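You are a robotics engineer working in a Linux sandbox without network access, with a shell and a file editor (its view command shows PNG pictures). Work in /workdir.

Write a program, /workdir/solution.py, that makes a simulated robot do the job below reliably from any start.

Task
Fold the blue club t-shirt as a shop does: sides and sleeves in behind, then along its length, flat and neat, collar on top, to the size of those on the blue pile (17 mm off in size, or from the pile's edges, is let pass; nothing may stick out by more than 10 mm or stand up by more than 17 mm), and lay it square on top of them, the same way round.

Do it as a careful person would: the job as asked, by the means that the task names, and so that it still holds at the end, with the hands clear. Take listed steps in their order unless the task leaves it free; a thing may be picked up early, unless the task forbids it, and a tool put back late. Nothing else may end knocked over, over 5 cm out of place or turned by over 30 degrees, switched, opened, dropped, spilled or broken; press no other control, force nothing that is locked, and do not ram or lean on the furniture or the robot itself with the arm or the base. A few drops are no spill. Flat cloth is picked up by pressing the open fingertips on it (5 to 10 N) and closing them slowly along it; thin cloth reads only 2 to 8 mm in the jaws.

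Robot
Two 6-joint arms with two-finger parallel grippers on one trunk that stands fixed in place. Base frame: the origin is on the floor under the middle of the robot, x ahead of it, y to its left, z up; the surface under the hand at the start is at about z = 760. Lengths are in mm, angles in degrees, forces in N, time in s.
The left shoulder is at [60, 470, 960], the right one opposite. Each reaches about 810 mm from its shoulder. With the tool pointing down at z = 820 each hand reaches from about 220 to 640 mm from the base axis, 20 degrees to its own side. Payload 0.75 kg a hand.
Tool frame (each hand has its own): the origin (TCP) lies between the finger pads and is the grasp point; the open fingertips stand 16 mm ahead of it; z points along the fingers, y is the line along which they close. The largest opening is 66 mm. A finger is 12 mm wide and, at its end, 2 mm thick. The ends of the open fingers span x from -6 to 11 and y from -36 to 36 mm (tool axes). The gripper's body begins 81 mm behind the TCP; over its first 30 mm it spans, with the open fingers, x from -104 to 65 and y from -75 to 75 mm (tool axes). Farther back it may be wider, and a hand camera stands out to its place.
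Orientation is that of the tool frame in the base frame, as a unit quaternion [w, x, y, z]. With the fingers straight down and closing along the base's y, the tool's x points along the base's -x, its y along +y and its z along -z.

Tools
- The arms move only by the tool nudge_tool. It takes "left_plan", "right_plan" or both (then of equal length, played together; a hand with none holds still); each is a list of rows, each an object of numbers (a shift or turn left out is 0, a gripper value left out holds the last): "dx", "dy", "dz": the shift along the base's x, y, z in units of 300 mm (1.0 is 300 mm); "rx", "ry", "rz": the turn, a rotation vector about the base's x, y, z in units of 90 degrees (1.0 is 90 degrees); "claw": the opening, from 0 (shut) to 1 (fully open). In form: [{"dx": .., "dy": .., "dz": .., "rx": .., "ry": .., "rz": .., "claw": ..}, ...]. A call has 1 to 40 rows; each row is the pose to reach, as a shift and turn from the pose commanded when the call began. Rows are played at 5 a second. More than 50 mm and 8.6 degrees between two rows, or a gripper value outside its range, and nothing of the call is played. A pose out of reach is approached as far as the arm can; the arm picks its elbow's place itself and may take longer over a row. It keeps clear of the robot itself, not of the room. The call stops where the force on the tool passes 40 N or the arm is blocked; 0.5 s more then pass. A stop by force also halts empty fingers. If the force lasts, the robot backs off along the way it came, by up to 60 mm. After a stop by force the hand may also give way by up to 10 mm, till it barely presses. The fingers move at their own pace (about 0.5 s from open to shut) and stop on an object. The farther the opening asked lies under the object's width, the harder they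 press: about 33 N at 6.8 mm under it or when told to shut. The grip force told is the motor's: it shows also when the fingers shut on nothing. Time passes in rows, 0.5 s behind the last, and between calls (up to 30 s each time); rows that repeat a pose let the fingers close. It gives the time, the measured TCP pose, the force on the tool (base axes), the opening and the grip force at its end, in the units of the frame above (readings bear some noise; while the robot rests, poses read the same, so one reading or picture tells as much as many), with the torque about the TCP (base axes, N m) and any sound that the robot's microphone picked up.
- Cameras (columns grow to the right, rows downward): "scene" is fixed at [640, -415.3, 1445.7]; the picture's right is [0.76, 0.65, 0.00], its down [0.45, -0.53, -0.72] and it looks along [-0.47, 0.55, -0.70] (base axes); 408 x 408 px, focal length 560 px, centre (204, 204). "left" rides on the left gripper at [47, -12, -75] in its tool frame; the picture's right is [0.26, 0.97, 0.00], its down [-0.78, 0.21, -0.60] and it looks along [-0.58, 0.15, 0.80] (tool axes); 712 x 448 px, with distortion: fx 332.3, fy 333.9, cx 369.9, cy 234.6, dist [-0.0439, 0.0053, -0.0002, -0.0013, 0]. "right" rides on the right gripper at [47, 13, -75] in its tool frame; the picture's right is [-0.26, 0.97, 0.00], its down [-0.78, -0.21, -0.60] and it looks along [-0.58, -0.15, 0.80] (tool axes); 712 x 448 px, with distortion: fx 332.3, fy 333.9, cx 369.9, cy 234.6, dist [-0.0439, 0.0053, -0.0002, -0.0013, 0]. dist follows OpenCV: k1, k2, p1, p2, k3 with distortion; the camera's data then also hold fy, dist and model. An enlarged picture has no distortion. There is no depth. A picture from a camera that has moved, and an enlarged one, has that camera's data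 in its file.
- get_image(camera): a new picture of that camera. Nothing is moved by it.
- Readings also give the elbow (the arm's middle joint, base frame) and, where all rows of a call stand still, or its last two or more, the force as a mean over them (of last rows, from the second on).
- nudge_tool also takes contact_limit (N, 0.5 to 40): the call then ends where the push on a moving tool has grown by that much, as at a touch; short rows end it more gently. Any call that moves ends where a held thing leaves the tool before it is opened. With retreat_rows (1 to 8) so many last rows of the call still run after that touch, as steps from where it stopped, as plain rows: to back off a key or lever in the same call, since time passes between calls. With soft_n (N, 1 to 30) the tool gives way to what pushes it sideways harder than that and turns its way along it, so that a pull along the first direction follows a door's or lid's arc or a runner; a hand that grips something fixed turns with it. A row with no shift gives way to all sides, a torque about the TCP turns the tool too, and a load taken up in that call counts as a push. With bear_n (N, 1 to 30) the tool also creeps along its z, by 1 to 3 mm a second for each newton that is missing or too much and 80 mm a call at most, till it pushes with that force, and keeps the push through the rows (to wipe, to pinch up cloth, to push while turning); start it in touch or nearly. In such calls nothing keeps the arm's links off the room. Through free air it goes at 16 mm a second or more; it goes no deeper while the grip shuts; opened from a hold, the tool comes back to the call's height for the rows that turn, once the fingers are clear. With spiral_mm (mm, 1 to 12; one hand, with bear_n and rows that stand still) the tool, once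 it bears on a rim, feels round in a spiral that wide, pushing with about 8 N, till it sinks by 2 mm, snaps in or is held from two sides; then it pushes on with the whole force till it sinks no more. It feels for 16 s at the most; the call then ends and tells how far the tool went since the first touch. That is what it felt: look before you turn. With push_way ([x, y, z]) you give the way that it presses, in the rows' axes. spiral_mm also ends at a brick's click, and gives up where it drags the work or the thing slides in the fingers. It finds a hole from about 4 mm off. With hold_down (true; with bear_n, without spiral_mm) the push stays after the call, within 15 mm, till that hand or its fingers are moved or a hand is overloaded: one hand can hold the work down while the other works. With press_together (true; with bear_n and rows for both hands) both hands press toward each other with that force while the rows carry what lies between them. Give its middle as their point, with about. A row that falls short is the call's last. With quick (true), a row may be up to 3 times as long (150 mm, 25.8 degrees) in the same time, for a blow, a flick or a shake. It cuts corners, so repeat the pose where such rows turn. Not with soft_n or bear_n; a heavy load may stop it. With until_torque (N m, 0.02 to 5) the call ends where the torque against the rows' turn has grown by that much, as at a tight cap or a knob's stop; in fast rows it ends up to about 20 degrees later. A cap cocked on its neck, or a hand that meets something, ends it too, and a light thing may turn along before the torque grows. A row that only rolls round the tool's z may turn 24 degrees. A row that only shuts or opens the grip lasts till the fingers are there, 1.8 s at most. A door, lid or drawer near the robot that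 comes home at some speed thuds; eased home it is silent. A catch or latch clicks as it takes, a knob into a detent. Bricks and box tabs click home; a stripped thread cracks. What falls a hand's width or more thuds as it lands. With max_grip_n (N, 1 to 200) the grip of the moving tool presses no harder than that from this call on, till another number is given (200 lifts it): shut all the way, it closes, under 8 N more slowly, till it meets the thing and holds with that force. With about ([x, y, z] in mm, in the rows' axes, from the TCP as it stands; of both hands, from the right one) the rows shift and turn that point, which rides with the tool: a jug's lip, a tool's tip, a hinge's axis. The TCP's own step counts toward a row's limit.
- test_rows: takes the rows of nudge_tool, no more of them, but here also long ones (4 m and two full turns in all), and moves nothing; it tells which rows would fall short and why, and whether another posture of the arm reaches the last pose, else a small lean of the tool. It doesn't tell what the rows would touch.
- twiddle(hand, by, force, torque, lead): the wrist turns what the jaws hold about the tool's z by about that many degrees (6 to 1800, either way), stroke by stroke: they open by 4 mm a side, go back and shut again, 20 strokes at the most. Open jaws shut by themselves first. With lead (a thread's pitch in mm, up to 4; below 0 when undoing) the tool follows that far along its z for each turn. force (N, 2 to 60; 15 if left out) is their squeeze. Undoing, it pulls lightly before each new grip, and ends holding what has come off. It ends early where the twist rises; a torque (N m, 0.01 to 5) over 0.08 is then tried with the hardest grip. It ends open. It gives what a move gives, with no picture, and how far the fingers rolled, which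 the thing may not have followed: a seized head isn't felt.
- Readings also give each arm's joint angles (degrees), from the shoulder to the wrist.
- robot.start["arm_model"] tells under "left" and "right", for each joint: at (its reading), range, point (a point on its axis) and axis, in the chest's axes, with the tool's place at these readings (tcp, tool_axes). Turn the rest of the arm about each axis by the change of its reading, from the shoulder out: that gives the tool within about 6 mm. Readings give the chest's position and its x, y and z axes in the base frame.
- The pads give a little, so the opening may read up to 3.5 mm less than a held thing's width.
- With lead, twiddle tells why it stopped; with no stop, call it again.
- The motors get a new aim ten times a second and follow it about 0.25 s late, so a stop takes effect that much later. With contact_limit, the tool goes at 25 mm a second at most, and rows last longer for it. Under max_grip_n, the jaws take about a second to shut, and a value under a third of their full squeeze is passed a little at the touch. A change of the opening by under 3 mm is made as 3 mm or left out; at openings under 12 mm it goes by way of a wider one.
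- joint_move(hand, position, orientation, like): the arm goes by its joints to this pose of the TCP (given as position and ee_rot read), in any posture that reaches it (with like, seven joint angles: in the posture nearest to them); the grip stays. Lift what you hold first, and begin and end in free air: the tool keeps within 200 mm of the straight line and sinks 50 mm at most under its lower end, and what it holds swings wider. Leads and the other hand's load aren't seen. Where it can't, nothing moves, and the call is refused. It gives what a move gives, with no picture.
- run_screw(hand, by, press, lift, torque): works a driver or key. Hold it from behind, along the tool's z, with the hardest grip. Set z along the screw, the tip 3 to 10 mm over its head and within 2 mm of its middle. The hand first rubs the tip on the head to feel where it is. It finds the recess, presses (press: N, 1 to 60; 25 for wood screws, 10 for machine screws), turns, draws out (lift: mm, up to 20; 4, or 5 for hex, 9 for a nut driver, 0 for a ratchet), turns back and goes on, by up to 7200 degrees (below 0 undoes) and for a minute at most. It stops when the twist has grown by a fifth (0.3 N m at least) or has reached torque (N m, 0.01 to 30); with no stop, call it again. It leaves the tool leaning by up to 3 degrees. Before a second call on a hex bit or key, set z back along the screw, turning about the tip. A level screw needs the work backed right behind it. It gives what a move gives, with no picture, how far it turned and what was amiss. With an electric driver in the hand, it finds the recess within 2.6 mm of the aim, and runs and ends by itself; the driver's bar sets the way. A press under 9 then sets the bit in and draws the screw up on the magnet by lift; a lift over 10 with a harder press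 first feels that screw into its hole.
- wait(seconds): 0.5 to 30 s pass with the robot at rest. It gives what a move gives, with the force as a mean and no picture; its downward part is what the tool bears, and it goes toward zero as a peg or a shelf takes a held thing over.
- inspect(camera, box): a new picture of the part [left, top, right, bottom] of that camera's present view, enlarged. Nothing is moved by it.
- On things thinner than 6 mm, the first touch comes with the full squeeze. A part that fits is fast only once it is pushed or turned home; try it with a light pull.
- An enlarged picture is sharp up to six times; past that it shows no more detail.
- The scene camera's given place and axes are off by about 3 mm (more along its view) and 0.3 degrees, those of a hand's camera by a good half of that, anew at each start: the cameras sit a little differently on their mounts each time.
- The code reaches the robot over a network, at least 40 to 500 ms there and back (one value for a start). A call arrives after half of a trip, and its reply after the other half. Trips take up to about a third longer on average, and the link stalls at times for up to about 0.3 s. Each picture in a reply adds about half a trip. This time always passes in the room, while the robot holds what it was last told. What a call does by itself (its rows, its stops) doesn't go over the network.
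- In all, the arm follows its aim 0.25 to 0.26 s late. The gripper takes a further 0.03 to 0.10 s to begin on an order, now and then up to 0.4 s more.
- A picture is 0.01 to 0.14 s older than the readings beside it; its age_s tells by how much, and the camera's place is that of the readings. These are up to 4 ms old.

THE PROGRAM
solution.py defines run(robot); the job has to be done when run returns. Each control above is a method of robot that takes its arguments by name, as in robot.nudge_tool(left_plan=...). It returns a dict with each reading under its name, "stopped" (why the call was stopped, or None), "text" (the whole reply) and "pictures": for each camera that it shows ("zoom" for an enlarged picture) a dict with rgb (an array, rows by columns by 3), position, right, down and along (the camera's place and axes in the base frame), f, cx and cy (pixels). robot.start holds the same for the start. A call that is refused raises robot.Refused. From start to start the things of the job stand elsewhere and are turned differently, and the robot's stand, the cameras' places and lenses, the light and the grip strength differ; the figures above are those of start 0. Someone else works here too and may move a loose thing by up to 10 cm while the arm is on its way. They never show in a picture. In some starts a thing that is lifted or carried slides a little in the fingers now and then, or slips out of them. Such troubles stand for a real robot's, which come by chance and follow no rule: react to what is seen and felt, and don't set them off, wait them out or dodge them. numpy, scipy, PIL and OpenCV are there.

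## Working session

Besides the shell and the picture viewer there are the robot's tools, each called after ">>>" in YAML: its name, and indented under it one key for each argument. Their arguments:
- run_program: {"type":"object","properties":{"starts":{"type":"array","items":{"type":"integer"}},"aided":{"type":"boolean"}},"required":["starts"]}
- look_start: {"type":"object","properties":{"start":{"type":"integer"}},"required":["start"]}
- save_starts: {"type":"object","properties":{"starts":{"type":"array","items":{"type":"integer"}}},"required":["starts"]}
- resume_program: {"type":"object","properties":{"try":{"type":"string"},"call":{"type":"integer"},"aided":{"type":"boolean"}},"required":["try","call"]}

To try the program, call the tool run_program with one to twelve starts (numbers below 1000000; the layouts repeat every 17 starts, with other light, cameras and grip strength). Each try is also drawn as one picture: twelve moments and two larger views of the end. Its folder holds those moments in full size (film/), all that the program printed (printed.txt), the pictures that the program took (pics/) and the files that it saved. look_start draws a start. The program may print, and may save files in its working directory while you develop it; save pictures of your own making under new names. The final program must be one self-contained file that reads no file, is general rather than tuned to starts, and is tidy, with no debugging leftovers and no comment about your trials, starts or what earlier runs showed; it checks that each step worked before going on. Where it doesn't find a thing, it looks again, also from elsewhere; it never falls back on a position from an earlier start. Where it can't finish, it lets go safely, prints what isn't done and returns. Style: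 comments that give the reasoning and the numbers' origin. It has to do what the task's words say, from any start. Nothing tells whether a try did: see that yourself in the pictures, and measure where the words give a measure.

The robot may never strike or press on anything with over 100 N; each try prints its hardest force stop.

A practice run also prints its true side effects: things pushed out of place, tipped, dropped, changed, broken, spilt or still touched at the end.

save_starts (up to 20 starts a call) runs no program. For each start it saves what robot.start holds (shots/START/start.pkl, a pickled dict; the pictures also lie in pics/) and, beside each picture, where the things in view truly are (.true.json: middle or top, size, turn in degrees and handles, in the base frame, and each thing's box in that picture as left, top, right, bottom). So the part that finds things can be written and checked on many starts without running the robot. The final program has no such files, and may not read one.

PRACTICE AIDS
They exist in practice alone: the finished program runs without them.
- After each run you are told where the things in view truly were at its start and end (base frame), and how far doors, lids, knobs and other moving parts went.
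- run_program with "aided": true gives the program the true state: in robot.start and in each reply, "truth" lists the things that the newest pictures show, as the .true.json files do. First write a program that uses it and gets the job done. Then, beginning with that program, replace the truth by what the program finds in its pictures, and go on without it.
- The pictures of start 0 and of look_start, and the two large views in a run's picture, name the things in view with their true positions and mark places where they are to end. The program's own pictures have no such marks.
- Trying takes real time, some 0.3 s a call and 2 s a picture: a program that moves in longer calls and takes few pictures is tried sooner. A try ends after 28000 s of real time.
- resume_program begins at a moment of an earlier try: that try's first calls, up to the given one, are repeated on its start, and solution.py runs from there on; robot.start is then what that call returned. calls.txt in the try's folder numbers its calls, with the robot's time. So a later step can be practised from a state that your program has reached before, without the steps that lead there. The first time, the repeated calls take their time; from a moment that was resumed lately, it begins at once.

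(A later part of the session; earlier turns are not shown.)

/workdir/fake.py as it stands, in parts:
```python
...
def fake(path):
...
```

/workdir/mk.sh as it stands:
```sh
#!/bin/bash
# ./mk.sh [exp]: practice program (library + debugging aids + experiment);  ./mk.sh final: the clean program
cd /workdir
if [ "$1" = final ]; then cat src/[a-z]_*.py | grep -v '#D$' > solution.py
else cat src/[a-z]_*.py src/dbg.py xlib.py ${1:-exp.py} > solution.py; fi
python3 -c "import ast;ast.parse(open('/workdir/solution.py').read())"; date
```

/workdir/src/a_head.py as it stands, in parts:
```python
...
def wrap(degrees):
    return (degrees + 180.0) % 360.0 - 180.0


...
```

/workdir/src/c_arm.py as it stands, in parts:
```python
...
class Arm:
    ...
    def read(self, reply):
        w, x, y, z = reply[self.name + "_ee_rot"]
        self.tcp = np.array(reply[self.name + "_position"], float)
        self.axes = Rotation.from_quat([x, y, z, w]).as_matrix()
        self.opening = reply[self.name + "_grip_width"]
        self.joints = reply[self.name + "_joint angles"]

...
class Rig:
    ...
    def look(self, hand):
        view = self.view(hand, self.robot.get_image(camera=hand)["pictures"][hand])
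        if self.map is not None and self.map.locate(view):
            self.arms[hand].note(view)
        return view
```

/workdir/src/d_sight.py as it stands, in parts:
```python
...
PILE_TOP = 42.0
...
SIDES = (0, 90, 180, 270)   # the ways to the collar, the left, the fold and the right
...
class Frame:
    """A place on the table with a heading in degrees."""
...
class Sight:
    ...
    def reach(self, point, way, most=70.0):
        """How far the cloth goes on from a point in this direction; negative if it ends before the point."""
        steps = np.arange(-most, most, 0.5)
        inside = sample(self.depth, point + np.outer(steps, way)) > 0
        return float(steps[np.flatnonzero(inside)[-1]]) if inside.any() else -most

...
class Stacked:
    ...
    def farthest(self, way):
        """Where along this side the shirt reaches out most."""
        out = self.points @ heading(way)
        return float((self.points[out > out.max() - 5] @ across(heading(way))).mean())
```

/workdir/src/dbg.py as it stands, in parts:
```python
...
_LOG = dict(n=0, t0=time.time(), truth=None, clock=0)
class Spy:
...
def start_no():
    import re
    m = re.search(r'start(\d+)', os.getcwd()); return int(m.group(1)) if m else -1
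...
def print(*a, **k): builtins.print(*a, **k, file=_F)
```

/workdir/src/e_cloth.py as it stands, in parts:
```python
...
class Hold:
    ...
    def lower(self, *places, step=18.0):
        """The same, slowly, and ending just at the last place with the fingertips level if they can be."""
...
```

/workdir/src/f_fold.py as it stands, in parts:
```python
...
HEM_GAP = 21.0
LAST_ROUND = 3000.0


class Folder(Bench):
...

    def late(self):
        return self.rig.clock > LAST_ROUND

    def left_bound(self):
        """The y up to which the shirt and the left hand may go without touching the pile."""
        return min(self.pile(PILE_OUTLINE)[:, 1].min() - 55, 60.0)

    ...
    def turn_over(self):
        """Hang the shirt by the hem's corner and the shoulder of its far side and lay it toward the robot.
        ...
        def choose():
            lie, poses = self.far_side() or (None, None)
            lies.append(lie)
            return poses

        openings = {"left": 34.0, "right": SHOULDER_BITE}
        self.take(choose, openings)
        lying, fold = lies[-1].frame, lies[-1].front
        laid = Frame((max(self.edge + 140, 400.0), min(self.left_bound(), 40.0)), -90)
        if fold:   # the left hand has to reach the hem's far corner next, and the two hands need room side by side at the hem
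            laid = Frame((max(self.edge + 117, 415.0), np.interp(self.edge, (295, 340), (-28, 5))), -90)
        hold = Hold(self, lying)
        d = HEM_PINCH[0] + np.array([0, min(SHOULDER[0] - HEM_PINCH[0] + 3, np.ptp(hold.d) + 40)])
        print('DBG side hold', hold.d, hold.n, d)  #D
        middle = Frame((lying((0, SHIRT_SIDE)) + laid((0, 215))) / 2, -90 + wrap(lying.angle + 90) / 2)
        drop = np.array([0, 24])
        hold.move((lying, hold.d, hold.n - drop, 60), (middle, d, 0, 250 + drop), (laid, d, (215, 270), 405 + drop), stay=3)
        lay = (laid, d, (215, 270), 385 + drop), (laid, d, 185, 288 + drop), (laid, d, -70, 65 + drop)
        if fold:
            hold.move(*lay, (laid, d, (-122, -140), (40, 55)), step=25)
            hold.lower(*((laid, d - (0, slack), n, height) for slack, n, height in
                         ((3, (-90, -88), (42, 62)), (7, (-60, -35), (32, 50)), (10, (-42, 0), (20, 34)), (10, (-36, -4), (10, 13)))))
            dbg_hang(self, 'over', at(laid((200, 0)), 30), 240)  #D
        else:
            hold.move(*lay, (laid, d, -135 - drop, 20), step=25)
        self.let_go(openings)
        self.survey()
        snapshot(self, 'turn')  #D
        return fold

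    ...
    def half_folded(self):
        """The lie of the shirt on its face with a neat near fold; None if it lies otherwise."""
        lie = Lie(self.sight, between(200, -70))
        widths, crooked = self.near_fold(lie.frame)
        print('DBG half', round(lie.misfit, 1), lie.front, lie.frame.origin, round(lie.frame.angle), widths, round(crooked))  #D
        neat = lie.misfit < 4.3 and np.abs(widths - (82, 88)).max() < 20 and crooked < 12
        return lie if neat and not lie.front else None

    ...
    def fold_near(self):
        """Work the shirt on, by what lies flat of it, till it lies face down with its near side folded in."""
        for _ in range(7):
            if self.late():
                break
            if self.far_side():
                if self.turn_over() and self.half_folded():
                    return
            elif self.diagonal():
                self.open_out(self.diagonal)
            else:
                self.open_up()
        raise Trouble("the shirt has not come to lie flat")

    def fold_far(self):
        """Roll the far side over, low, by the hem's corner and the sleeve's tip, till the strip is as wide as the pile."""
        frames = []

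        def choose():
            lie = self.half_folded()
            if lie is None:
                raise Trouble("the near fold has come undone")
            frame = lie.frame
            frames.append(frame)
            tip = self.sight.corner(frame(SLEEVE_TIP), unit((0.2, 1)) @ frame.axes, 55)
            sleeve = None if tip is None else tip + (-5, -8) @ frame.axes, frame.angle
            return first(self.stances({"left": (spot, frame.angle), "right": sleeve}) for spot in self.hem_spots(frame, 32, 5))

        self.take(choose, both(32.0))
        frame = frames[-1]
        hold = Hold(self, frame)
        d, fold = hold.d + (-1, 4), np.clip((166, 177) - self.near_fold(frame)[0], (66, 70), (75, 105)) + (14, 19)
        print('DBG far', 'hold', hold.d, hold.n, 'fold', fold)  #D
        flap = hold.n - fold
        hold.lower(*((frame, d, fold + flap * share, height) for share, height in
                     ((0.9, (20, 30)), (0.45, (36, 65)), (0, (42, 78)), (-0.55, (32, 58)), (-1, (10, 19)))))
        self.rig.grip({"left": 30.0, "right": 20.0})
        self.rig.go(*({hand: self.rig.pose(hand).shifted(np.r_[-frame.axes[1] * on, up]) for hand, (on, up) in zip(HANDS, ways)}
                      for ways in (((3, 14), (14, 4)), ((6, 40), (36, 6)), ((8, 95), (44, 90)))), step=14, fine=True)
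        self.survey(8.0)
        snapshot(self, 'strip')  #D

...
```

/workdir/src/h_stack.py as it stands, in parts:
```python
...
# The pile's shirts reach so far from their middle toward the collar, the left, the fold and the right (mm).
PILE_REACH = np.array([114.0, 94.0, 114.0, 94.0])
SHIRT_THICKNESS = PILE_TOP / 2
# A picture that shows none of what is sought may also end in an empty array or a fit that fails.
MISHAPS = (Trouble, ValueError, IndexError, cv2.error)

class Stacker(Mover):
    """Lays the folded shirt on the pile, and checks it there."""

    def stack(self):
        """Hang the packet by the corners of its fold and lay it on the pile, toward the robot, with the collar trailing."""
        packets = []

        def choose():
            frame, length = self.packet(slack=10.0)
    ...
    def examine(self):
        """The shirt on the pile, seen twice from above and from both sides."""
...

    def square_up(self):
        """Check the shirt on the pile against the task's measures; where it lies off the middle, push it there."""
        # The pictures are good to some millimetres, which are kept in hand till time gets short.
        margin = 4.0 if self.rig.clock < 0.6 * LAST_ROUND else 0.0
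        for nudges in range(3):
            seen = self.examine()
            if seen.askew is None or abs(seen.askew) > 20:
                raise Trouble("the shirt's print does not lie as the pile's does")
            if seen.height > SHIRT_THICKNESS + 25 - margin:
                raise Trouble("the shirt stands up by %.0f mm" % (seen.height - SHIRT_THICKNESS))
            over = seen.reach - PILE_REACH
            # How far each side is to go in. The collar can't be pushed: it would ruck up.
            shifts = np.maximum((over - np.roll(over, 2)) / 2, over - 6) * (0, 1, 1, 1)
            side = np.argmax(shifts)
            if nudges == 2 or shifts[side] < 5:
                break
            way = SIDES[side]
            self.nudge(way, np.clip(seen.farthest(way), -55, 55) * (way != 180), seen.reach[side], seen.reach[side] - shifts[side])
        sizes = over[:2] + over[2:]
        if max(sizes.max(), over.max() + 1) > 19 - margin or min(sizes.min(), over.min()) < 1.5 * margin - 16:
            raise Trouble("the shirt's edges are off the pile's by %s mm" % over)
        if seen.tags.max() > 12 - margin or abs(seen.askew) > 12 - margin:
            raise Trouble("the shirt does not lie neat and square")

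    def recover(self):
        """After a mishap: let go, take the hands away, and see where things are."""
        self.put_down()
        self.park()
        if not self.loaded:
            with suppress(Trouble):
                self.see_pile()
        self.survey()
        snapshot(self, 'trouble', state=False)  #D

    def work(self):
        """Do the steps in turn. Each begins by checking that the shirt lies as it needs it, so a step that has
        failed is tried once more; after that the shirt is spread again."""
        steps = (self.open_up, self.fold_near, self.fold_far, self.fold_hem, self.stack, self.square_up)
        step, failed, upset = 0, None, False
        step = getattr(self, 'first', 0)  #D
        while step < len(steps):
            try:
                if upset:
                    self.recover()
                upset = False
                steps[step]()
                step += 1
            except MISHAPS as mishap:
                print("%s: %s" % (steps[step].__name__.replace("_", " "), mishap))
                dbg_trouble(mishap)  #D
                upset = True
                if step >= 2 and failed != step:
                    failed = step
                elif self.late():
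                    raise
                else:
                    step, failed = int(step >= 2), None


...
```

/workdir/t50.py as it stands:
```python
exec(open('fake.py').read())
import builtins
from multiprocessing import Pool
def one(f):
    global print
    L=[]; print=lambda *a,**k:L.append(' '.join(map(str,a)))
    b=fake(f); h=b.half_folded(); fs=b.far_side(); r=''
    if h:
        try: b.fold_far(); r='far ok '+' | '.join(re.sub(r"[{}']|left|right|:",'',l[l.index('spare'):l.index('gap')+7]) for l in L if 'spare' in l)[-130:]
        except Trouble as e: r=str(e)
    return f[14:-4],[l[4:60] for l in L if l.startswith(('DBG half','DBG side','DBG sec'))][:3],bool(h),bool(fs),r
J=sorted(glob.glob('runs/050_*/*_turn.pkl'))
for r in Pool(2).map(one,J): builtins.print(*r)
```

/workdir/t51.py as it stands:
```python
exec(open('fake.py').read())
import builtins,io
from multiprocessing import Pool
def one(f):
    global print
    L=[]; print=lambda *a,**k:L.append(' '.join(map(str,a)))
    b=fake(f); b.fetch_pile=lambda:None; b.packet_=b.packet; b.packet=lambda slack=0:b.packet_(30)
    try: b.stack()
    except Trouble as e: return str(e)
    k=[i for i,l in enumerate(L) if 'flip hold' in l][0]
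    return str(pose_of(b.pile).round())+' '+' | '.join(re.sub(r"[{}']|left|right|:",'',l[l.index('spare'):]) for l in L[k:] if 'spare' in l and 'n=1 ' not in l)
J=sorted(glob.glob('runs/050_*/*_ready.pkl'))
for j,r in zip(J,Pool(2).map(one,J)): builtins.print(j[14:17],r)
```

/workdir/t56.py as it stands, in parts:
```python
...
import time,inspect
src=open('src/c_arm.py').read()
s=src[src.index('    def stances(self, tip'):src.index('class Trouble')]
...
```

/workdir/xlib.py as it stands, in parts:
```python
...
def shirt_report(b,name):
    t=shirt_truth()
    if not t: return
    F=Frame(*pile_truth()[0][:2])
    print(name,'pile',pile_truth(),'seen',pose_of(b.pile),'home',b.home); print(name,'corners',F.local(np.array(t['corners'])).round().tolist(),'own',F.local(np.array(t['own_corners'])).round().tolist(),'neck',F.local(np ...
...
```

View /workdir/v/m.png

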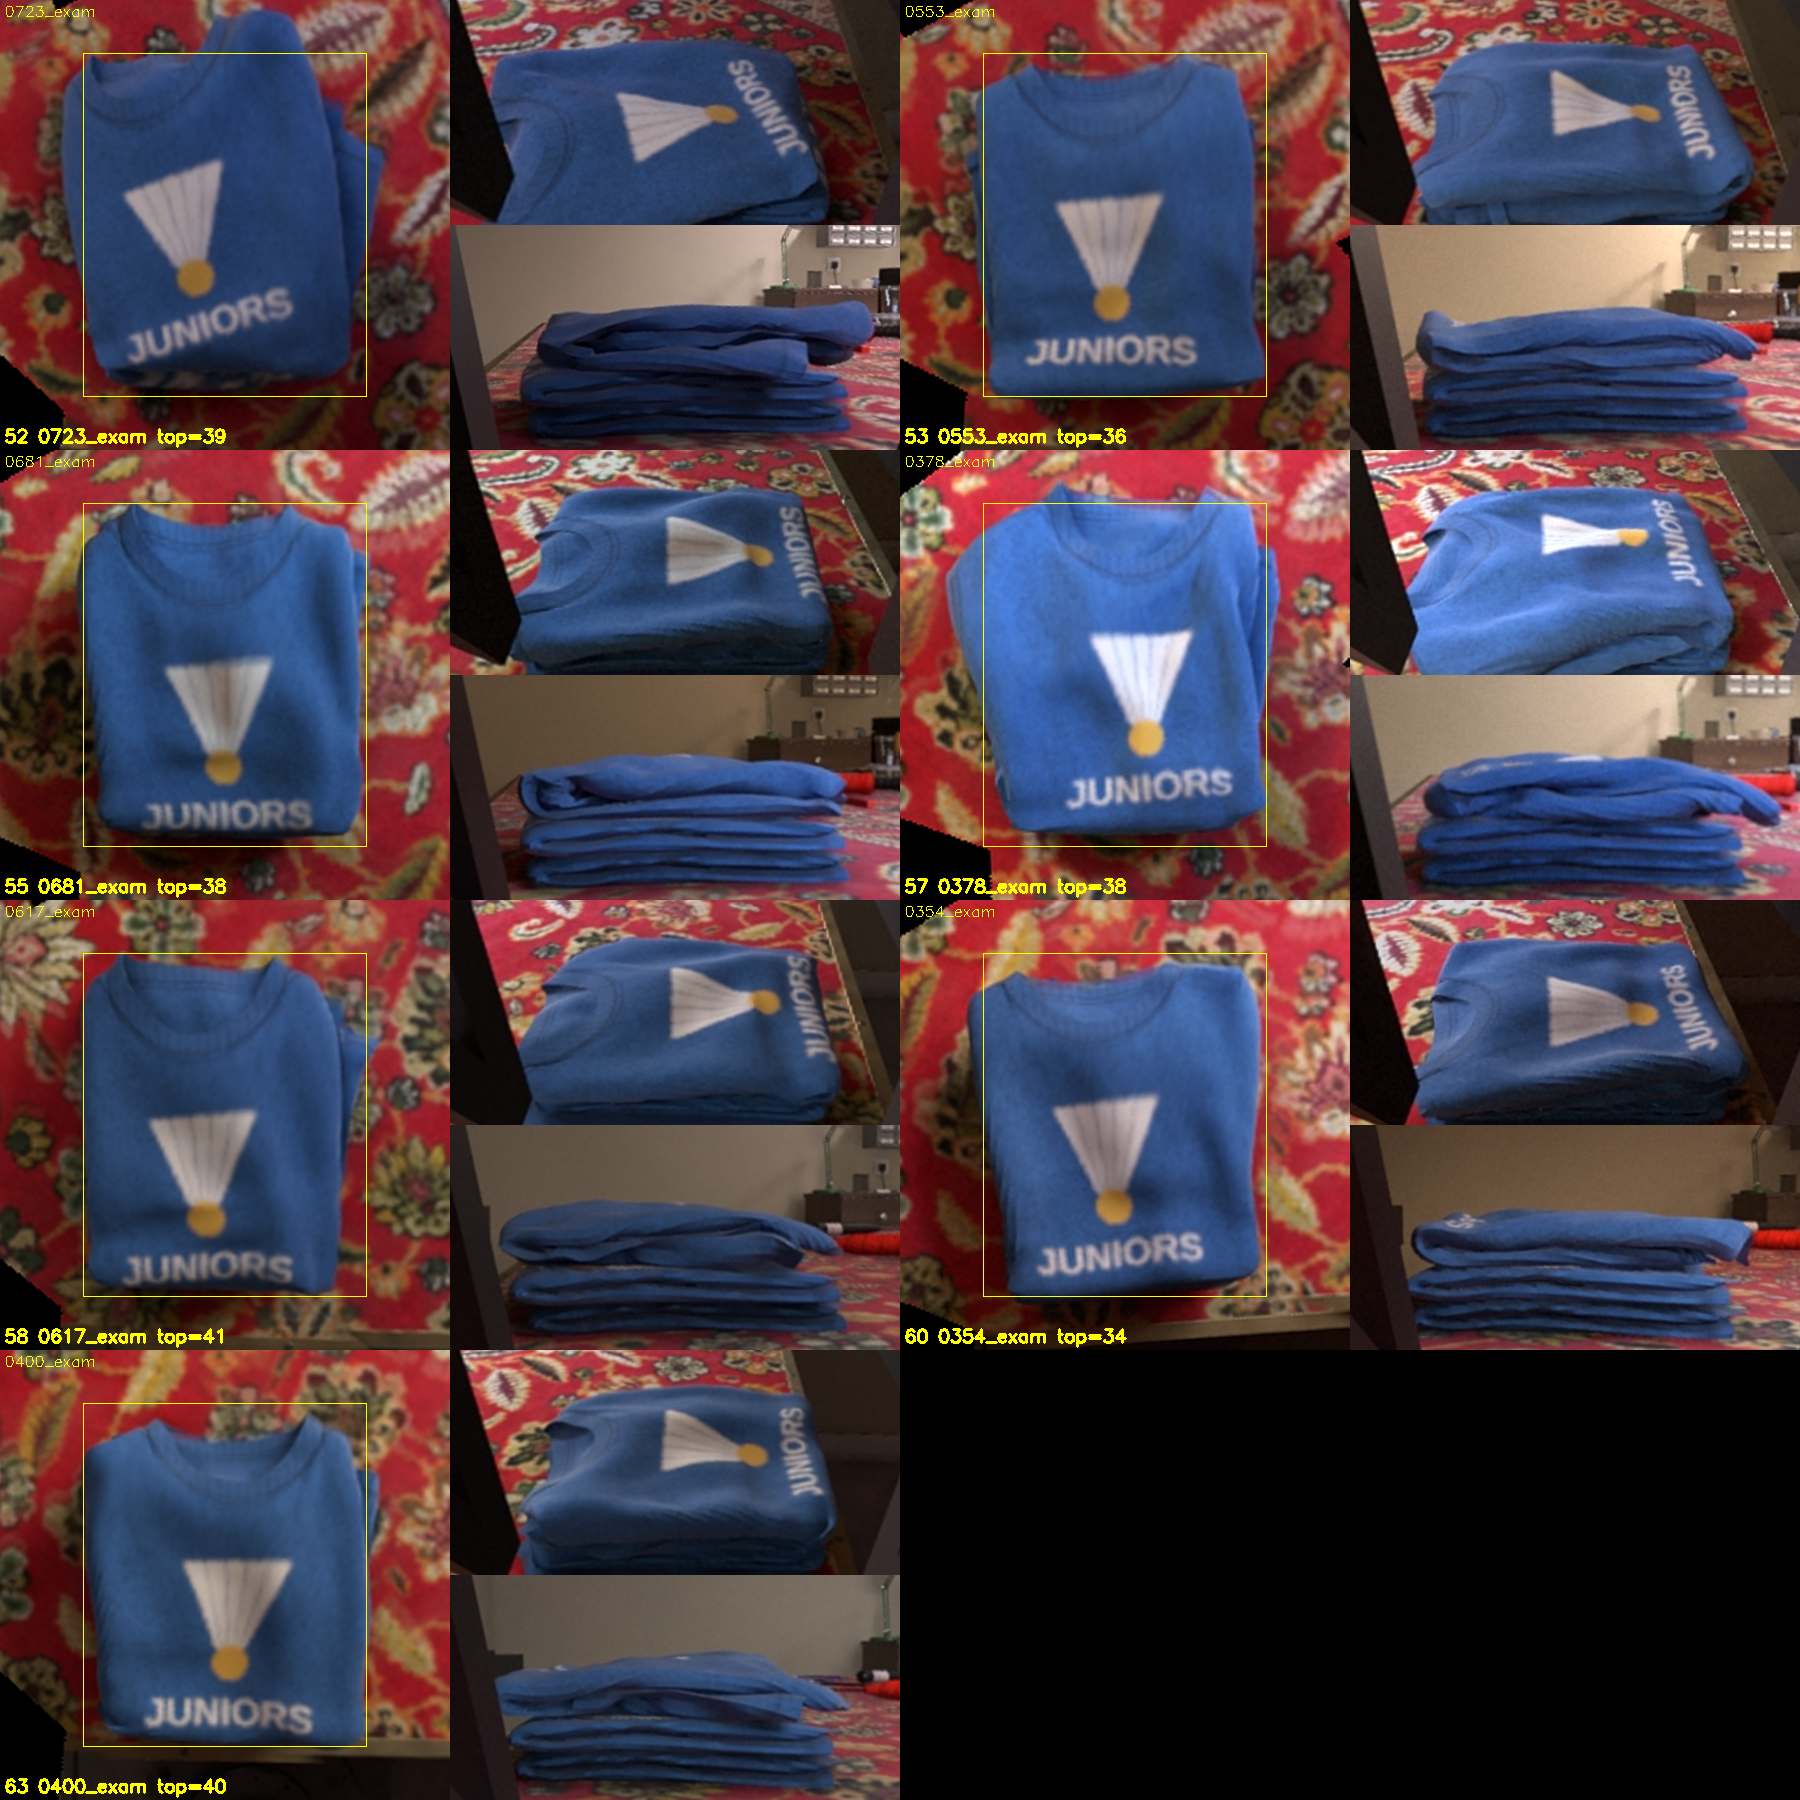

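```bash
cd /workdir && python3 - <<'EOF'
import re
def sub(f,a,b):
    s=open(f).read(); assert s.count(a)==1,(f,a,s.count(a)); open(f,'w').write(s.replace(a,b))
f='src/f_fold.py'
sub(f,'''        laid = Frame((max(self.edge + 140, 400.0), min(self.left_bound(), 40.0)), -90)
        if fold:   # the left hand has to reach the hem's far corner next, and the two hands need room side by side at the hem
            laid = Frame((max(self.edge + 117, 415.0), np.interp(self.edge, (295, 340), (-28, 5))), -90)
''','''        # Once it is folded, the left hand has to reach the hem's far corner, and both hands need room side by side.
        laid = Frame((max(self.edge + 105, 420.0) if fold else max(self.edge + 140, 400.0), min(self.left_bound(), 48.0)), -90)
''')
sub(f,'''            hold.lower(*((laid, d - (0, slack), n, height) for slack, n, height in
                         ((3, (-90, -88), (42, 62)), (7, (-60, -35), (32, 50)), (10, (-42, 0), (20, 34)), (10, (-36, -4), (10, 13)))))
''','''            more = np.array([14.0 * (abs(wrap(lying.angle + 90)) < 10), 0])
            hold.lower(*((laid, d - (0, 10 * share), n + more * share, height) for share, n, height in
                         ((0.3, (-90, -88), (42, 62)), (0.7, (-60, -35), (32, 50)), (1, (-42, 0), (20, 34)), (1, (-36, -4), (10, 13)))))
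''')
sub(f,"print('DBG side hold', hold.d, hold.n, d)","print('DBG side hold', hold.d, hold.n, d, 'lying', round(lying.angle), fold)")
sub(f,"lie.misfit < 4.3 and","lie.misfit < 4.7 and")
sub(f,'''        hold.lower(*((frame, d, fold + flap * share, height) for share, height in
                     ((0.9, (20, 30)), (0.45, (36, 65)), (0, (42, 78)), (-0.55, (32, 58)), (-1, (10, 19)))))
''','''        hold.lower(*((frame, d, fold + flap * share, height) for share, height in FAR_ARC))
''')
sub(f,'''LAST_ROUND = 3000.0
''','''FAR_ARC = ((0.9, (20, 30)), (0.45, (36, 65)), (0, (42, 78)), (-0.55, (32, 58)), (-1, (10, 19)))
LAST_ROUND = 2400.0
GIVE_UP = 3200.0
''')
sub(f,'''    def late(self):
        return self.rig.clock > LAST_ROUND

''','')
sub(f,"            if self.late():\n","            if self.rig.clock > GIVE_UP:\n")
sub('src/c_arm.py',"[:150]","[:300]")
f='src/h_stack.py'
s=open(f).read()
a=s.index('    def square_up'); b=s.index('    def recover')
s=s[:a]+'''    def square_up(self):
        """Check the shirt on the pile against the task's measures; where it lies off the middle, push it there."""
        # The pictures are good to some millimetres, which are kept in hand till time gets short.
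        margin = np.interp(self.rig.clock, (0.4 * LAST_ROUND, LAST_ROUND), (4.0, 0.0))
        for nudges in range(3):
            seen = self.examine()
            over = seen.reach - PILE_REACH
            if seen.askew is None or abs(seen.askew) > 12 - margin:
                raise Botched("the shirt's print does not lie square as the pile's does")
            if seen.height > SHIRT_THICKNESS + MOST_RISE + 1.5 * (4 - margin):
                raise Botched("the shirt stands up by %.0f mm" % (seen.height - SHIRT_THICKNESS))
            if np.abs(over[:2] + over[2:]).max() > MOST_OFF + 1 - margin:
                raise Botched("the shirt's size is off the pile's by %s mm" % (over[:2] + over[2:]))
            if np.abs(over).max() <= MOST_OFF - 1.25 * margin and seen.tags.max() <= MOST_TAG - margin / 2:
                return
            # How far each side is to go in. The collar can't be pushed: it would ruck up.
            shifts = np.maximum((over - np.roll(over, 2)) / 2, seen.tags - 4) * (0, 1, 1, 1)
            side = np.argmax(shifts)
            if nudges == 2 or shifts[side] < 4:
                break
            way = SIDES[side]
            self.nudge(way, np.clip(seen.farthest(way), -55, 55) * (way != 180), seen.reach[side], seen.reach[side] - shifts[side])
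        raise Botched("the shirt's edges are off the pile's by %s mm" % over)

'''+s[b:]
s=s.replace('''                if step >= 2 and failed != step:
                    failed = step
                elif self.late():
                    raise
''','''                if step >= 2 and failed != step and not isinstance(mishap, Botched):
                    failed = step
                elif self.rig.clock > (LAST_ROUND if self.loaded else GIVE_UP):
                    raise
''')
s=s.replace('''PILE_REACH = np.array([114.0, 94.0, 114.0, 94.0])
SHIRT_THICKNESS = PILE_TOP / 2
''','''PILE_REACH = np.array([112.0, 94.0, 114.0, 94.0])
SHIRT_THICKNESS = PILE_TOP / 2
MOST_OFF, MOST_TAG, MOST_RISE = 17.0, 10.0, 17.0   # the task's limits: size and edges, sticking out, standing up
''')
s=s.replace('''class Stacker(Mover):''','''class Botched(Trouble):
    """The shirt lies on the pile, but not as asked; it has to be folded anew."""


class Stacker(Mover):''')
open(f,'w').write(s)
EOF
cat > exp.py <<'EOF'
GIVE_UP=520; LAST_ROUND=430
if start_no()%2: FAR_ARC=((0.92,(28,42)),((0.55,0.5),(52,92)),(0,(62,108)),(-0.55,(42,72)),(-1,(10,19)))
_sq=Stacker.square_up
def square_up(self):
    global LAST_ROUND
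    LAST_ROUND=5000
    try: _sq(self); print('ACCEPTED t=%d'%self.rig.clock)
    finally: LAST_ROUND=430
    if self.rig.clock<430: raise Botched('again for practice')
Stacker.square_up=square_up
_st=Stacker.stack
def stack(self):
    if self.rig.clock>640: raise SystemError('enough')
    _st(self)
Stacker.stack=stack
_nu=Stacker.nudge
def nudge(self,*a):
    if self.rig.clock>720: raise SystemError('enough')
    _nu(self,*a)
Stacker.nudge=nudge
_run=run
def run(robot):
    _LOG['model']={k:robot.start[k] for k in ('arm_model','chest position')}
    home=Stacker.bring_home
    def bh(self):
        if self.rig.clock<640: home(self); self.look(['left']); shirt_report(self,'home')
    Stacker.bring_home=bh
    try: _run(Spy(robot))
    except SystemError: print('enough')
EOF
sed -i 's/fold + flap \* share, height) for share, height in FAR_ARC/fold + flap * np.array(share), height) for share, height in FAR_ARC/' src/f_fold.py
./mk.sh; cat off.py; sed -i "s#runs/050_\*#runs/056_*#" t50.py t51.py; time python3 t50.py | cut -c1-260 | grep -c . ; python3 t51.py | cut -c1-400
```

```text
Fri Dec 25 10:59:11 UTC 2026
# offline helpers
import pickle,sys,glob,time,os
exec(''.join(open(f).read() for f in sorted(glob.glob('src/[a-z]_*.py'))))
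from mont import mont
np.set_printoptions(precision=1,suppress=True,linewidth=170)
def load(path):
    vs,truth,extra=pickle.load(open(path,'rb')); out=[]
    for d in vs: v=View.__new__(View); v.__dict__.update(d); out.append(v)
    return out,truth,extra
def firsts():
    d={}
    for f in sorted(glob.glob('runs/02[01]_start*/first.views')): d[int(f.split('start')[1].split('/')[0])]=f
    return dict(sorted(d.items()))
def show(im,box=(200,800,-600,650),marks=(),lines=(),label=''):
    im=np.ascontiguousarray(im[...,::-1]) if im.ndim==3 else cv2.cvtColor(np.uint8(im*255 if im.dtype!=np.uint8 else im),cv2.COLOR_GRAY2BGR)
    cols=[(0,255,0),(0,255,255),(255,0,255),(255,255,0),(255,255,255)]
    for k,l in enumerate(lines): cv2.polylines(im,[np.int32(np.round(to_cells(np.array(l))))],True,cols[(k+1)%5],1)
    for k,p in enumerate(marks): cv2.circle(im,tuple(np.int32(np.round(to_cells(p)))),3,cols[k%5],-1)
    (c0,r0),(c1,r1)=np.int32(to_cells(np.array([[box[0],box[2]],[box[1],box[3]]])))
    im=np.ascontiguousarray(im[r0:r1,c0:c1][::-1,::-1]); cv2.putText(im,label,(4,14),0,0.5,(0,255,255),1); return im
class Plot:
    """points are (d, n): d up, n to the right"""
    def __init__(s,d=(-30,450),n=(-270,270),k=2):
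        s.d,s.n,s.k=d,n,k; s.im=np.full((int((d[1]-d[0])*k),int((n[1]-n[0])*k),3),255,np.uint8); s.c=0
        for v in range(-600,601,20):
            cv2.line(s.im,s.p((v,n[0])),s.p((v,n[1])),(225,225,225) if v%100 else (160,160,160)); cv2.line(s.im,s.p((d[0],v)),s.p((d[1],v)),(225,225,225) if v%100 else (160,160,160))
            if v%100==0: cv2.putText(s.im,str(v),s.p((v,n[0])),0,0.4,(0,0,0)); cv2.putText(s.im,str(v),s.p((d[0]+2,v)),0,0.4,(0,0,0))
    def p(s,q): return (int((q[1]-s.n[0])*s.k),int((s.d[1]-q[0])*s.k))
    def line(s,P,col=None,w=1):
        if col is None: s.c+=1; col=[(255,0,0),(0,160,0),(0,0,255),(200,0,200),(0,160,200),(200,160,0),(90,90,90)][s.c%7]
        cv2.polylines(s.im,[np.int32([s.p(q) for q in P])],True,col,w,cv2.LINE_AA)
    def dots(s,P,col=(120,120,120)):
        for q in P: cv2.circle(s.im,s.p(q),1,col,-1)
def rim(mask): return from_cells(max(cv2.findContours(mask.astype(np.uint8),cv2.RETR_EXTERNAL,cv2.CHAIN_APPROX_NONE)[0],key=len)[:,0])
def corners(T):
    t=[t for t in T if t['name'].startswith('blue')][0]; return np.array(t['own_corners']+[t['neck']])[:,:2]
40
51/ [398. 205.   5.] spare  0.1,  0.0 gap 19 l f-84 l57 r f-90 l69 | spare  0.2,  0.0 gap 35 l f-92 l24 r f-78 l24 | spare  0.1,  0.9 gap 35 l f-92 l24 r f-78 l24
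51/ [396. 206.   3.] spare  0.1,  0.0 gap 19 l f-85 l57 r f-90 l68 | spare  0.6,  0.0 gap 38 l f-93 l25 r f-78 l24 | spare  0.4,  0.9 gap 38 l f-93 l25 r f-78 l24
52/ [412. 181.   3.] spare  0.6,  0.0 gap 14 l f-78 l50 r f-92 l69 | spare  0.1,  0.0 gap 44 l f-86 l36 r f-80 l22 | spare  0.1,  1.2 gap 41 l f-86 l36 r f-80 l22
53/ [413. 177.   3.] spare  0.3,  0.1 gap 29 l f-79 l57 r f-90 l66 | spare  0.2,  0.0 gap 34 l f-88 l23 r f-80 l20 | spare  0.8,  1.9 gap 34 l f-88 l23 r f-80 l20
55/ [428. 146.  -1.] spare  0.0,  0.1 gap 30 l f-84 l61 r f-95 l59 | spare  0.0,  0.1 gap 49 l f-93 l37 r f-81 l20 | spare  0.3,  3.4 gap 36 l f-93 l37 r f-81 l20
57/ [424. 182.  -2.] spare  0.0,  0.0 gap 28 l f-86 l61 r f-94 l64 | spare  0.2,  0.0 gap 63 l f-95 l39 r f-81 l24 | spare  1.9,  0.0 gap 63 l f-95 l39 r f-81 l24
58/ [400. 200.   3.] spare  0.1,  0.1 gap 17 l f-80 l57 r f-91 l68 | spare  0.3,  -0.0 gap 28 l f-88 l24 r f-79 l24 | spare  0.9,  0.6 gap 28 l f-88 l24 r f-79 l24
60/ [425. 139.  -3.] spare  0.1,  0.0 gap 20 l f-91 l57 r f-96 l55 | spare  0.4,  0.1 gap 26 l f-100 l30 r f-81 l20 | spare  0.0,  2.6 gap 24 l f-100 l30 r f-81 l20
63/ [415. 155.   2.] spare  0.1,  0.0 gap 25 l f-81 l57 r f-94 l59 | spare  0.2,  0.3 gap 27 l f-90 l23 r f-80 l20 | spare  0.8,  4.6 gap 27 l f-90 l23 r f-80 l20
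real	1m53.338s
user	3m13.548s
sys	0m26.733s
```

```bash
cd /workdir && cat > t58.py <<'EOF'
exec(open('fake.py').read())
import builtins
from multiprocessing import Pool
def one(f):
    global print
    L=[]; print=lambda *a,**k:L.append(' '.join(map(str,a)))
    b=fake(f)
    try: r=b.turn_over()
    except Trouble as e: return f,str(e)
    k=[i for i,l in enumerate(L) if 'side hold' in l][0]
    return f[14:-4],r,L[k][-16:],' | '.join(re.sub(r"[{}']|left|right|:",'',l[l.index('spare'):]) for l in L[k:] if 'spare' in l and 'n=1 ' not in l)[:230]
J=['runs/056_start51/0233_turn.pkl','runs/056_start58/0395_turn.pkl','runs/056_start64/0493_turn.pkl','runs/056_start66/0257_turn.pkl','runs/056_start67/0476_turn.pkl','runs/056_start53/0274_turn.pkl']
for r in Pool(2).map(one,J): builtins.print(*r)
EOF
time python3 t58.py
```

```text
51/0233_turn True ] lying 271 True spare  0.0,  0.4 gap 181 l f-54 l70 r f-55 l54 | spare  0.3,  0.6 gap 170 l f-54 l0 r f-55 l0 | spare  7.7,  22.3 gap 157 l f-54 l0 r f-55 l0 | spare  5.4,  28.8 gap 157 l f-54 l0 r f-55 l0 | spare  1.2,  1.1 gap 172 l f-59 l7 r f
58/0395_turn True ] lying 270 True spare  0.1,  0.2 gap 150 l f-90 l72 r f-55 l54 | spare  0.2,  0.4 gap 171 l f-90 l0 r f-55 l0 | spare  5.6,  21.9 gap 161 l f-90 l0 r f-55 l0 | spare  3.4,  28.2 gap 161 l f-90 l0 r f-55 l0 | spare  0.9,  1.0 gap 175 l f-59 l3 r f
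64/0493_turn True ] lying 274 True spare  0.1,  0.2 gap 116 l f-74 l78 r f-35 l65 | spare  0.1,  0.5 gap 102 l f-74 l0 r f-35 l0 | spare  4.0,  26.7 gap 97 l f-74 l0 r f-35 l0 | spare  1.8,  25.7 gap 97 l f-74 l0 r f-35 l0 | spare  0.6,  0.5 gap 115 l f-59 l14 r f1
66/0257_turn True ] lying 268 True spare  0.0,  0.0 gap 197 l f-39 l77 r f-55 l60 | spare  0.2,  0.0 gap 186 l f-39 l0 r f-55 l0 | spare  4.5,  23.8 gap 171 l f-39 l0 r f-55 l0 | spare  2.3,  31.3 gap 173 l f-39 l0 r f-55 l0 | spare  0.4,  0.9 gap 184 l f-59 l12 r 
67/0476_turn True ] lying 276 True spare  0.2,  0.4 gap 182 l f-89 l70 r f-55 l54 | spare  0.1,  0.6 gap 171 l f-89 l0 r f-55 l0 | spare  7.8,  22.4 gap 161 l f-89 l0 r f-55 l0 | spare  5.5,  28.8 gap 161 l f-89 l0 r f-55 l0 | spare  1.3,  1.1 gap 175 l f-59 l6 r f
53/0274_turn True ] lying 271 True spare  0.3,  0.2 gap 172 l f-89 l70 r f-55 l55 | spare  0.1,  0.6 gap 171 l f-89 l0 r f-55 l0 | spare  7.8,  22.3 gap 161 l f-89 l0 r f-55 l0 | spare  5.6,  28.8 gap 161 l f-89 l0 r f-55 l0 | spare  0.9,  0.9 gap 175 l f-59 l3 r f
real	0m17.632s
user	0m26.243s
sys	0m7.408s
```

```bash
cd /workdir && mkdir -p old/057 && cp src/*.py exp.py old/057/ && ./mk.sh
```

```text
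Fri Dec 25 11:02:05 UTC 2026
```

>>> run_program:
  starts: [68,69,71,72,73,75,77,78,81,82,84,100]
  aided: true

```text
start 68: the program ran to its end; ended at 567 s after 245 calls; force stops 0; side effects: none; picture: runs/057_start68/film.png
truly, at the start (base frame, mm): blue club t-shirt middle [469.0, 9.0, 782.0], its own corners (two of the hem, then the upper outer ends) [[516.0, 38.0, 763.0], [466.0, 3.0, 762.0], [429.0, 66.0, 761.0], [527.0, -99.0, 762.0]], the middle of its top edge [428.0, -32.0, 762.0], 22% lying open; folded club t-shirt middle [572.0, 216.0, 791.0], turned -89.0 degrees; folded club t-shirt middle [582.0, 219.0, 770.0], turned -92.0 degrees
truly, at the end (base frame, mm): blue club t-shirt middle [552.0, 209.0, 818.0], its own corners (two of the hem, then the upper outer ends) [[648.0, 250.0, 805.0], [646.0, 196.0, 825.0], [587.0, 219.0, 812.0], [587.0, 225.0, 826.0]], the middle of its top edge [655.0, 244.0, 810.0], 24% lying open
truly, parts that move: clipper lever turns from 0 (shut) to 16 (open) degrees: -0 at the start, -0 to -0 on the way, -0 at the end

start 69: the program ran to its end; ended at 584 s after 244 calls; force stops 0; side effects: none; picture: runs/057_start69/film.png
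truly, at the start (base frame, mm): blue club t-shirt middle [395.0, 77.0, 782.0], its own corners (two of the hem, then the upper outer ends) [[450.0, 80.0, 763.0], [389.0, 73.0, 762.0], [389.0, 147.0, 761.0], [392.0, -46.0, 761.0]], the middle of its top edge [340.0, 62.0, 762.0], 22% lying open; folded club t-shirt middle [445.0, 362.0, 791.0], turned -61.0 degrees; folded club t-shirt middle [451.0, 366.0, 770.0], turned -64.0 degrees
truly, at the end (base frame, mm): blue club t-shirt middle [430.0, 374.0, 815.0], its own corners (two of the hem, then the upper outer ends) [[498.0, 453.0, 804.0], [555.0, 367.0, 813.0], [435.0, 416.0, 811.0], [479.0, 428.0, 817.0]], the middle of its top edge [531.0, 421.0, 810.0], 28% lying open; folded club t-shirt middle [435.0, 371.0, 791.0], turned -62.0 degrees; folded club t-shirt middle [438.0, 369.0, 770.0], turned -63.0 degrees
truly, parts that move: clipper lever turns from 0 (shut) to 16 (open) degrees: -0 at the start, -0 to -0 on the way, -0 at the end; pliers handle turns from 0 (shut) to 32 (open) degrees: -0 at the start, -0 to -0 on the way, -0 at the end

start 71: the program ran to its end; ended at 548 s after 220 calls; force stops 0; side effects: none; picture: runs/057_start71/film.png
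truly, at the start (base frame, mm): blue club t-shirt middle [435.0, 150.0, 782.0], its own corners (two of the hem, then the upper outer ends) [[485.0, 175.0, 763.0], [431.0, 145.0, 762.0], [401.0, 211.0, 761.0], [481.0, 36.0, 762.0]], the middle of its top edge [390.0, 114.0, 762.0], 22% lying open; folded club t-shirt middle [452.0, 416.0, 791.0], turned -92.0 degrees
truly, at the end (base frame, mm): blue club t-shirt middle [378.0, -193.0, 770.0], its own corners (two of the hem, then the upper outer ends) [[315.0, 78.0, 767.0], [469.0, -78.0, 768.0], [342.0, -413.0, 768.0], [571.0, -154.0, 765.0]], the middle of its top edge [408.0, -359.0, 762.0], 53% lying open; folded club t-shirt middle [452.0, 416.0, 791.0], turned -92.0 degrees

start 72: the program ran to its end; ended at 481 s after 205 calls; force stops 0; side effects: none; picture: runs/057_start72/film.png
truly, at the start (base frame, mm): blue club t-shirt middle [406.0, 44.0, 782.0], its own corners (two of the hem, then the upper outer ends) [[444.0, 84.0, 763.0], [404.0, 37.0, 762.0], [353.0, 90.0, 761.0], [488.0, -47.0, 762.0]], the middle of its top edge [376.0, -5.0, 762.0], 22% lying open; folded club t-shirt middle [464.0, 293.0, 791.0], turned -117.0 degrees; folded club t-shirt middle [473.0, 297.0, 770.0], turned -120.0 degrees
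truly, at the end (base frame, mm): blue club t-shirt middle [454.0, 313.0, 817.0], its own corners (two of the hem, then the upper outer ends) [[554.0, 319.0, 806.0], [514.0, 221.0, 808.0], [486.0, 302.0, 814.0], [528.0, 319.0, 826.0]], the middle of its top edge [560.0, 281.0, 803.0], 27% lying open; folded club t-shirt middle [450.0, 303.0, 791.0], turned -113.0 degrees
truly, parts that move: pliers handle turns from 0 (shut) to 32 (open) degrees: -0 at the start, -0 to -0 on the way, -0 at the end; clipper lever turns from 0 (shut) to 16 (open) degrees: -0 at the start, -0 to -0 on the way, -0 at the end

start 73: the program ran to its end; ended at 670 s after 297 calls; force stops 0; side effects: none; picture: runs/057_start73/film.png
truly, at the start (base frame, mm): blue club t-shirt middle [409.0, 146.0, 782.0], its own corners (two of the hem, then the upper outer ends) [[457.0, 174.0, 763.0], [406.0, 140.0, 762.0], [371.0, 204.0, 761.0], [464.0, 36.0, 762.0]], the middle of its top edge [367.0, 107.0, 762.0], 22% lying open; folded club t-shirt middle [492.0, 453.0, 791.0], turned -86.0 degrees; folded club t-shirt middle [504.0, 459.0, 770.0], turned -89.0 degrees
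truly, at the end (base frame, mm): blue club t-shirt middle [339.0, -183.0, 777.0], its own corners (two of the hem, then the upper outer ends) [[284.0, -386.0, 762.0], [337.0, -255.0, 789.0], [349.0, -112.0, 795.0], [430.0, -180.0, 761.0]], the middle of its top edge [367.0, -54.0, 776.0], 32% lying open
truly, parts that move: clipper lever turns from 0 (shut) to 16 (open) degrees: -0 at the start, -0 to -0 on the way, -0 at the end; pliers handle turns from 0 (shut) to 32 (open) degrees: -0 at the start, -0 to -0 on the way, -0 at the end

start 75: the program ran to its end; ended at 696 s after 337 calls; force stops 0; side effects: none; picture: runs/057_start75/film.png
truly, at the start (base frame, mm): blue club t-shirt middle [445.0, -115.0, 782.0], its own corners (two of the hem, then the upper outer ends) [[493.0, -87.0, 763.0], [442.0, -121.0, 762.0], [407.0, -57.0, 761.0], [501.0, -225.0, 762.0]], the middle of its top edge [403.0, -154.0, 762.0], 22% lying open; folded club t-shirt middle [476.0, 192.0, 791.0], turned -103.0 degrees; folded club t-shirt middle [485.0, 191.0, 770.0], turned -106.0 degrees
truly, at the end (base frame, mm): blue club t-shirt middle [347.0, -180.0, 767.0], its own corners (two of the hem, then the upper outer ends) [[262.0, -446.0, 783.0], [483.0, -288.0, 774.0], [374.0, 56.0, 766.0], [499.0, -245.0, 771.0]], the middle of its top edge [368.0, -22.0, 762.0], 55% lying open

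start 77: the program ran to its end; ended at 567 s after 248 calls; force stops 0; side effects: none; picture: runs/057_start77/film.png
truly, at the start (base frame, mm): blue club t-shirt middle [441.0, -71.0, 782.0], its own corners (two of the hem, then the upper outer ends) [[494.0, -59.0, 763.0], [435.0, -76.0, 762.0], [422.0, -4.0, 761.0], [459.0, -193.0, 762.0]], the middle of its top edge [388.0, -96.0, 762.0], 22% lying open; folded club t-shirt middle [474.0, 309.0, 791.0], turned -114.0 degrees; folded club t-shirt middle [483.0, 314.0, 770.0], turned -116.0 degrees
truly, at the end (base frame, mm): blue club t-shirt middle [391.0, -219.0, 766.0], its own corners (two of the hem, then the upper outer ends) [[307.0, -498.0, 765.0], [535.0, -296.0, 771.0], [386.0, 34.0, 764.0], [554.0, -297.0, 764.0]], the middle of its top edge [428.0, -68.0, 762.0], 55% lying open
truly, parts that move: pliers handle turns from 0 (shut) to 32 (open) degrees: -0 at the start, -0 to -0 on the way, -0 at the end; clipper lever turns from 0 (shut) to 16 (open) degrees: -0 at the start, -0 to -0 on the way, -0 at the end

start 78: the program ran to its end; ended at 529 s after 226 calls; force stops 0; side effects: none; picture: runs/057_start78/film.png
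truly, at the start (base frame, mm): blue club t-shirt middle [447.0, 16.0, 782.0], its own corners (two of the hem, then the upper outer ends) [[502.0, 19.0, 763.0], [441.0, 12.0, 762.0], [440.0, 86.0, 761.0], [446.0, -107.0, 761.0]], the middle of its top edge [392.0, 1.0, 762.0], 22% lying open; folded club t-shirt middle [503.0, 250.0, 791.0], turned -95.0 degrees; folded club t-shirt middle [513.0, 248.0, 770.0], turned -98.0 degrees
truly, at the end (base frame, mm): blue club t-shirt middle [490.0, 247.0, 815.0], its own corners (two of the hem, then the upper outer ends) [[616.0, 270.0, 812.0], [589.0, 194.0, 814.0], [522.0, 251.0, 808.0], [513.0, 225.0, 828.0]], the middle of its top edge [594.0, 273.0, 821.0], 28% lying open

start 81: the program ran to its end; ended at 686 s after 311 calls; force stops 0; side effects: none; picture: runs/057_start81/film.png
truly, at the start (base frame, mm): blue club t-shirt middle [498.0, 87.0, 782.0], its own corners (two of the hem, then the upper outer ends) [[543.0, 119.0, 763.0], [495.0, 80.0, 762.0], [455.0, 141.0, 761.0], [563.0, -18.0, 762.0]], the middle of its top edge [460.0, 44.0, 762.0], 22% lying open; folded club t-shirt middle [594.0, 359.0, 791.0], turned -64.0 degrees; folded club t-shirt middle [601.0, 364.0, 770.0], turned -67.0 degrees
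truly, at the end (base frame, mm): blue club t-shirt middle [581.0, 348.0, 816.0], its own corners (two of the hem, then the upper outer ends) [[676.0, 429.0, 810.0], [705.0, 353.0, 812.0], [577.0, 404.0, 821.0], [621.0, 356.0, 829.0]], the middle of its top edge [670.0, 379.0, 817.0], 25% lying open
truly, parts that move: clipper lever turns from 0 (shut) to 16 (open) degrees: -0 at the start, -0 to -0 on the way, -0 at the end

start 82: the program ran to its end; ended at 534 s after 191 calls; force stops 0; side effects: none; picture: runs/057_start82/film.png
truly, at the start (base frame, mm): blue club t-shirt middle [490.0, -12.0, 782.0], its own corners (two of the hem, then the upper outer ends) [[539.0, 14.0, 763.0], [486.0, -18.0, 762.0], [454.0, 48.0, 761.0], [539.0, -125.0, 762.0]], the middle of its top edge [446.0, -49.0, 762.0], 22% lying open; folded club t-shirt middle [577.0, 222.0, 791.0], turned -107.0 degrees; folded club t-shirt middle [587.0, 223.0, 770.0], turned -109.0 degrees
truly, at the end (base frame, mm): blue club t-shirt middle [404.0, -122.0, 775.0], its own corners (two of the hem, then the upper outer ends) [[409.0, -219.0, 775.0], [431.0, -235.0, 782.0], [370.0, -136.0, 785.0], [406.0, -168.0, 767.0]], the middle of its top edge [394.0, -218.0, 762.0], 25% lying open

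start 84: the program ran to its end; ended at 559 s after 227 calls; force stops 0; side effects: none; picture: runs/057_start84/film.png
truly, at the start (base frame, mm): blue club t-shirt middle [414.0, 24.0, 782.0], its own corners (two of the hem, then the upper outer ends) [[463.0, 50.0, 763.0], [410.0, 18.0, 762.0], [378.0, 84.0, 761.0], [464.0, -88.0, 762.0]], the middle of its top edge [370.0, -13.0, 762.0], 22% lying open; folded club t-shirt middle [532.0, 238.0, 791.0], turned -116.0 degrees; folded club t-shirt middle [541.0, 242.0, 770.0], turned -119.0 degrees
truly, at the end (base frame, mm): blue club t-shirt middle [533.0, 237.0, 817.0], its own corners (two of the hem, then the upper outer ends) [[598.0, 223.0, 811.0], [577.0, 108.0, 808.0], [591.0, 234.0, 821.0], [584.0, 227.0, 833.0]], the middle of its top edge [647.0, 216.0, 803.0], 29% lying open
truly, parts that move: pliers handle turns from 0 (shut) to 32 (open) degrees: -0 at the start, -0 to -0 on the way, -0 at the end; clipper lever turns from 0 (shut) to 16 (open) degrees: -0 at the start, -0 to -0 on the way, -0 at the end

start 100: the program ran to its end; ended at 542 s after 216 calls; force stops 0; side effects: none; picture: runs/057_start100/film.png
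truly, at the start (base frame, mm): blue club t-shirt middle [538.0, -133.0, 782.0], its own corners (two of the hem, then the upper outer ends) [[593.0, -129.0, 763.0], [532.0, -137.0, 762.0], [529.0, -63.0, 761.0], [539.0, -256.0, 762.0]], the middle of its top edge [483.0, -150.0, 762.0], 22% lying open; folded club t-shirt middle [566.0, 252.0, 791.0], turned -95.0 degrees; folded club t-shirt middle [576.0, 250.0, 770.0], turned -98.0 degrees
truly, at the end (base frame, mm): blue club t-shirt middle [429.0, -64.0, 772.0], its own corners (two of the hem, then the upper outer ends) [[614.0, -141.0, 762.0], [513.0, 85.0, 769.0], [442.0, 107.0, 778.0], [356.0, -296.0, 775.0]], the middle of its top edge [499.0, -111.0, 762.0], 49% lying open
```

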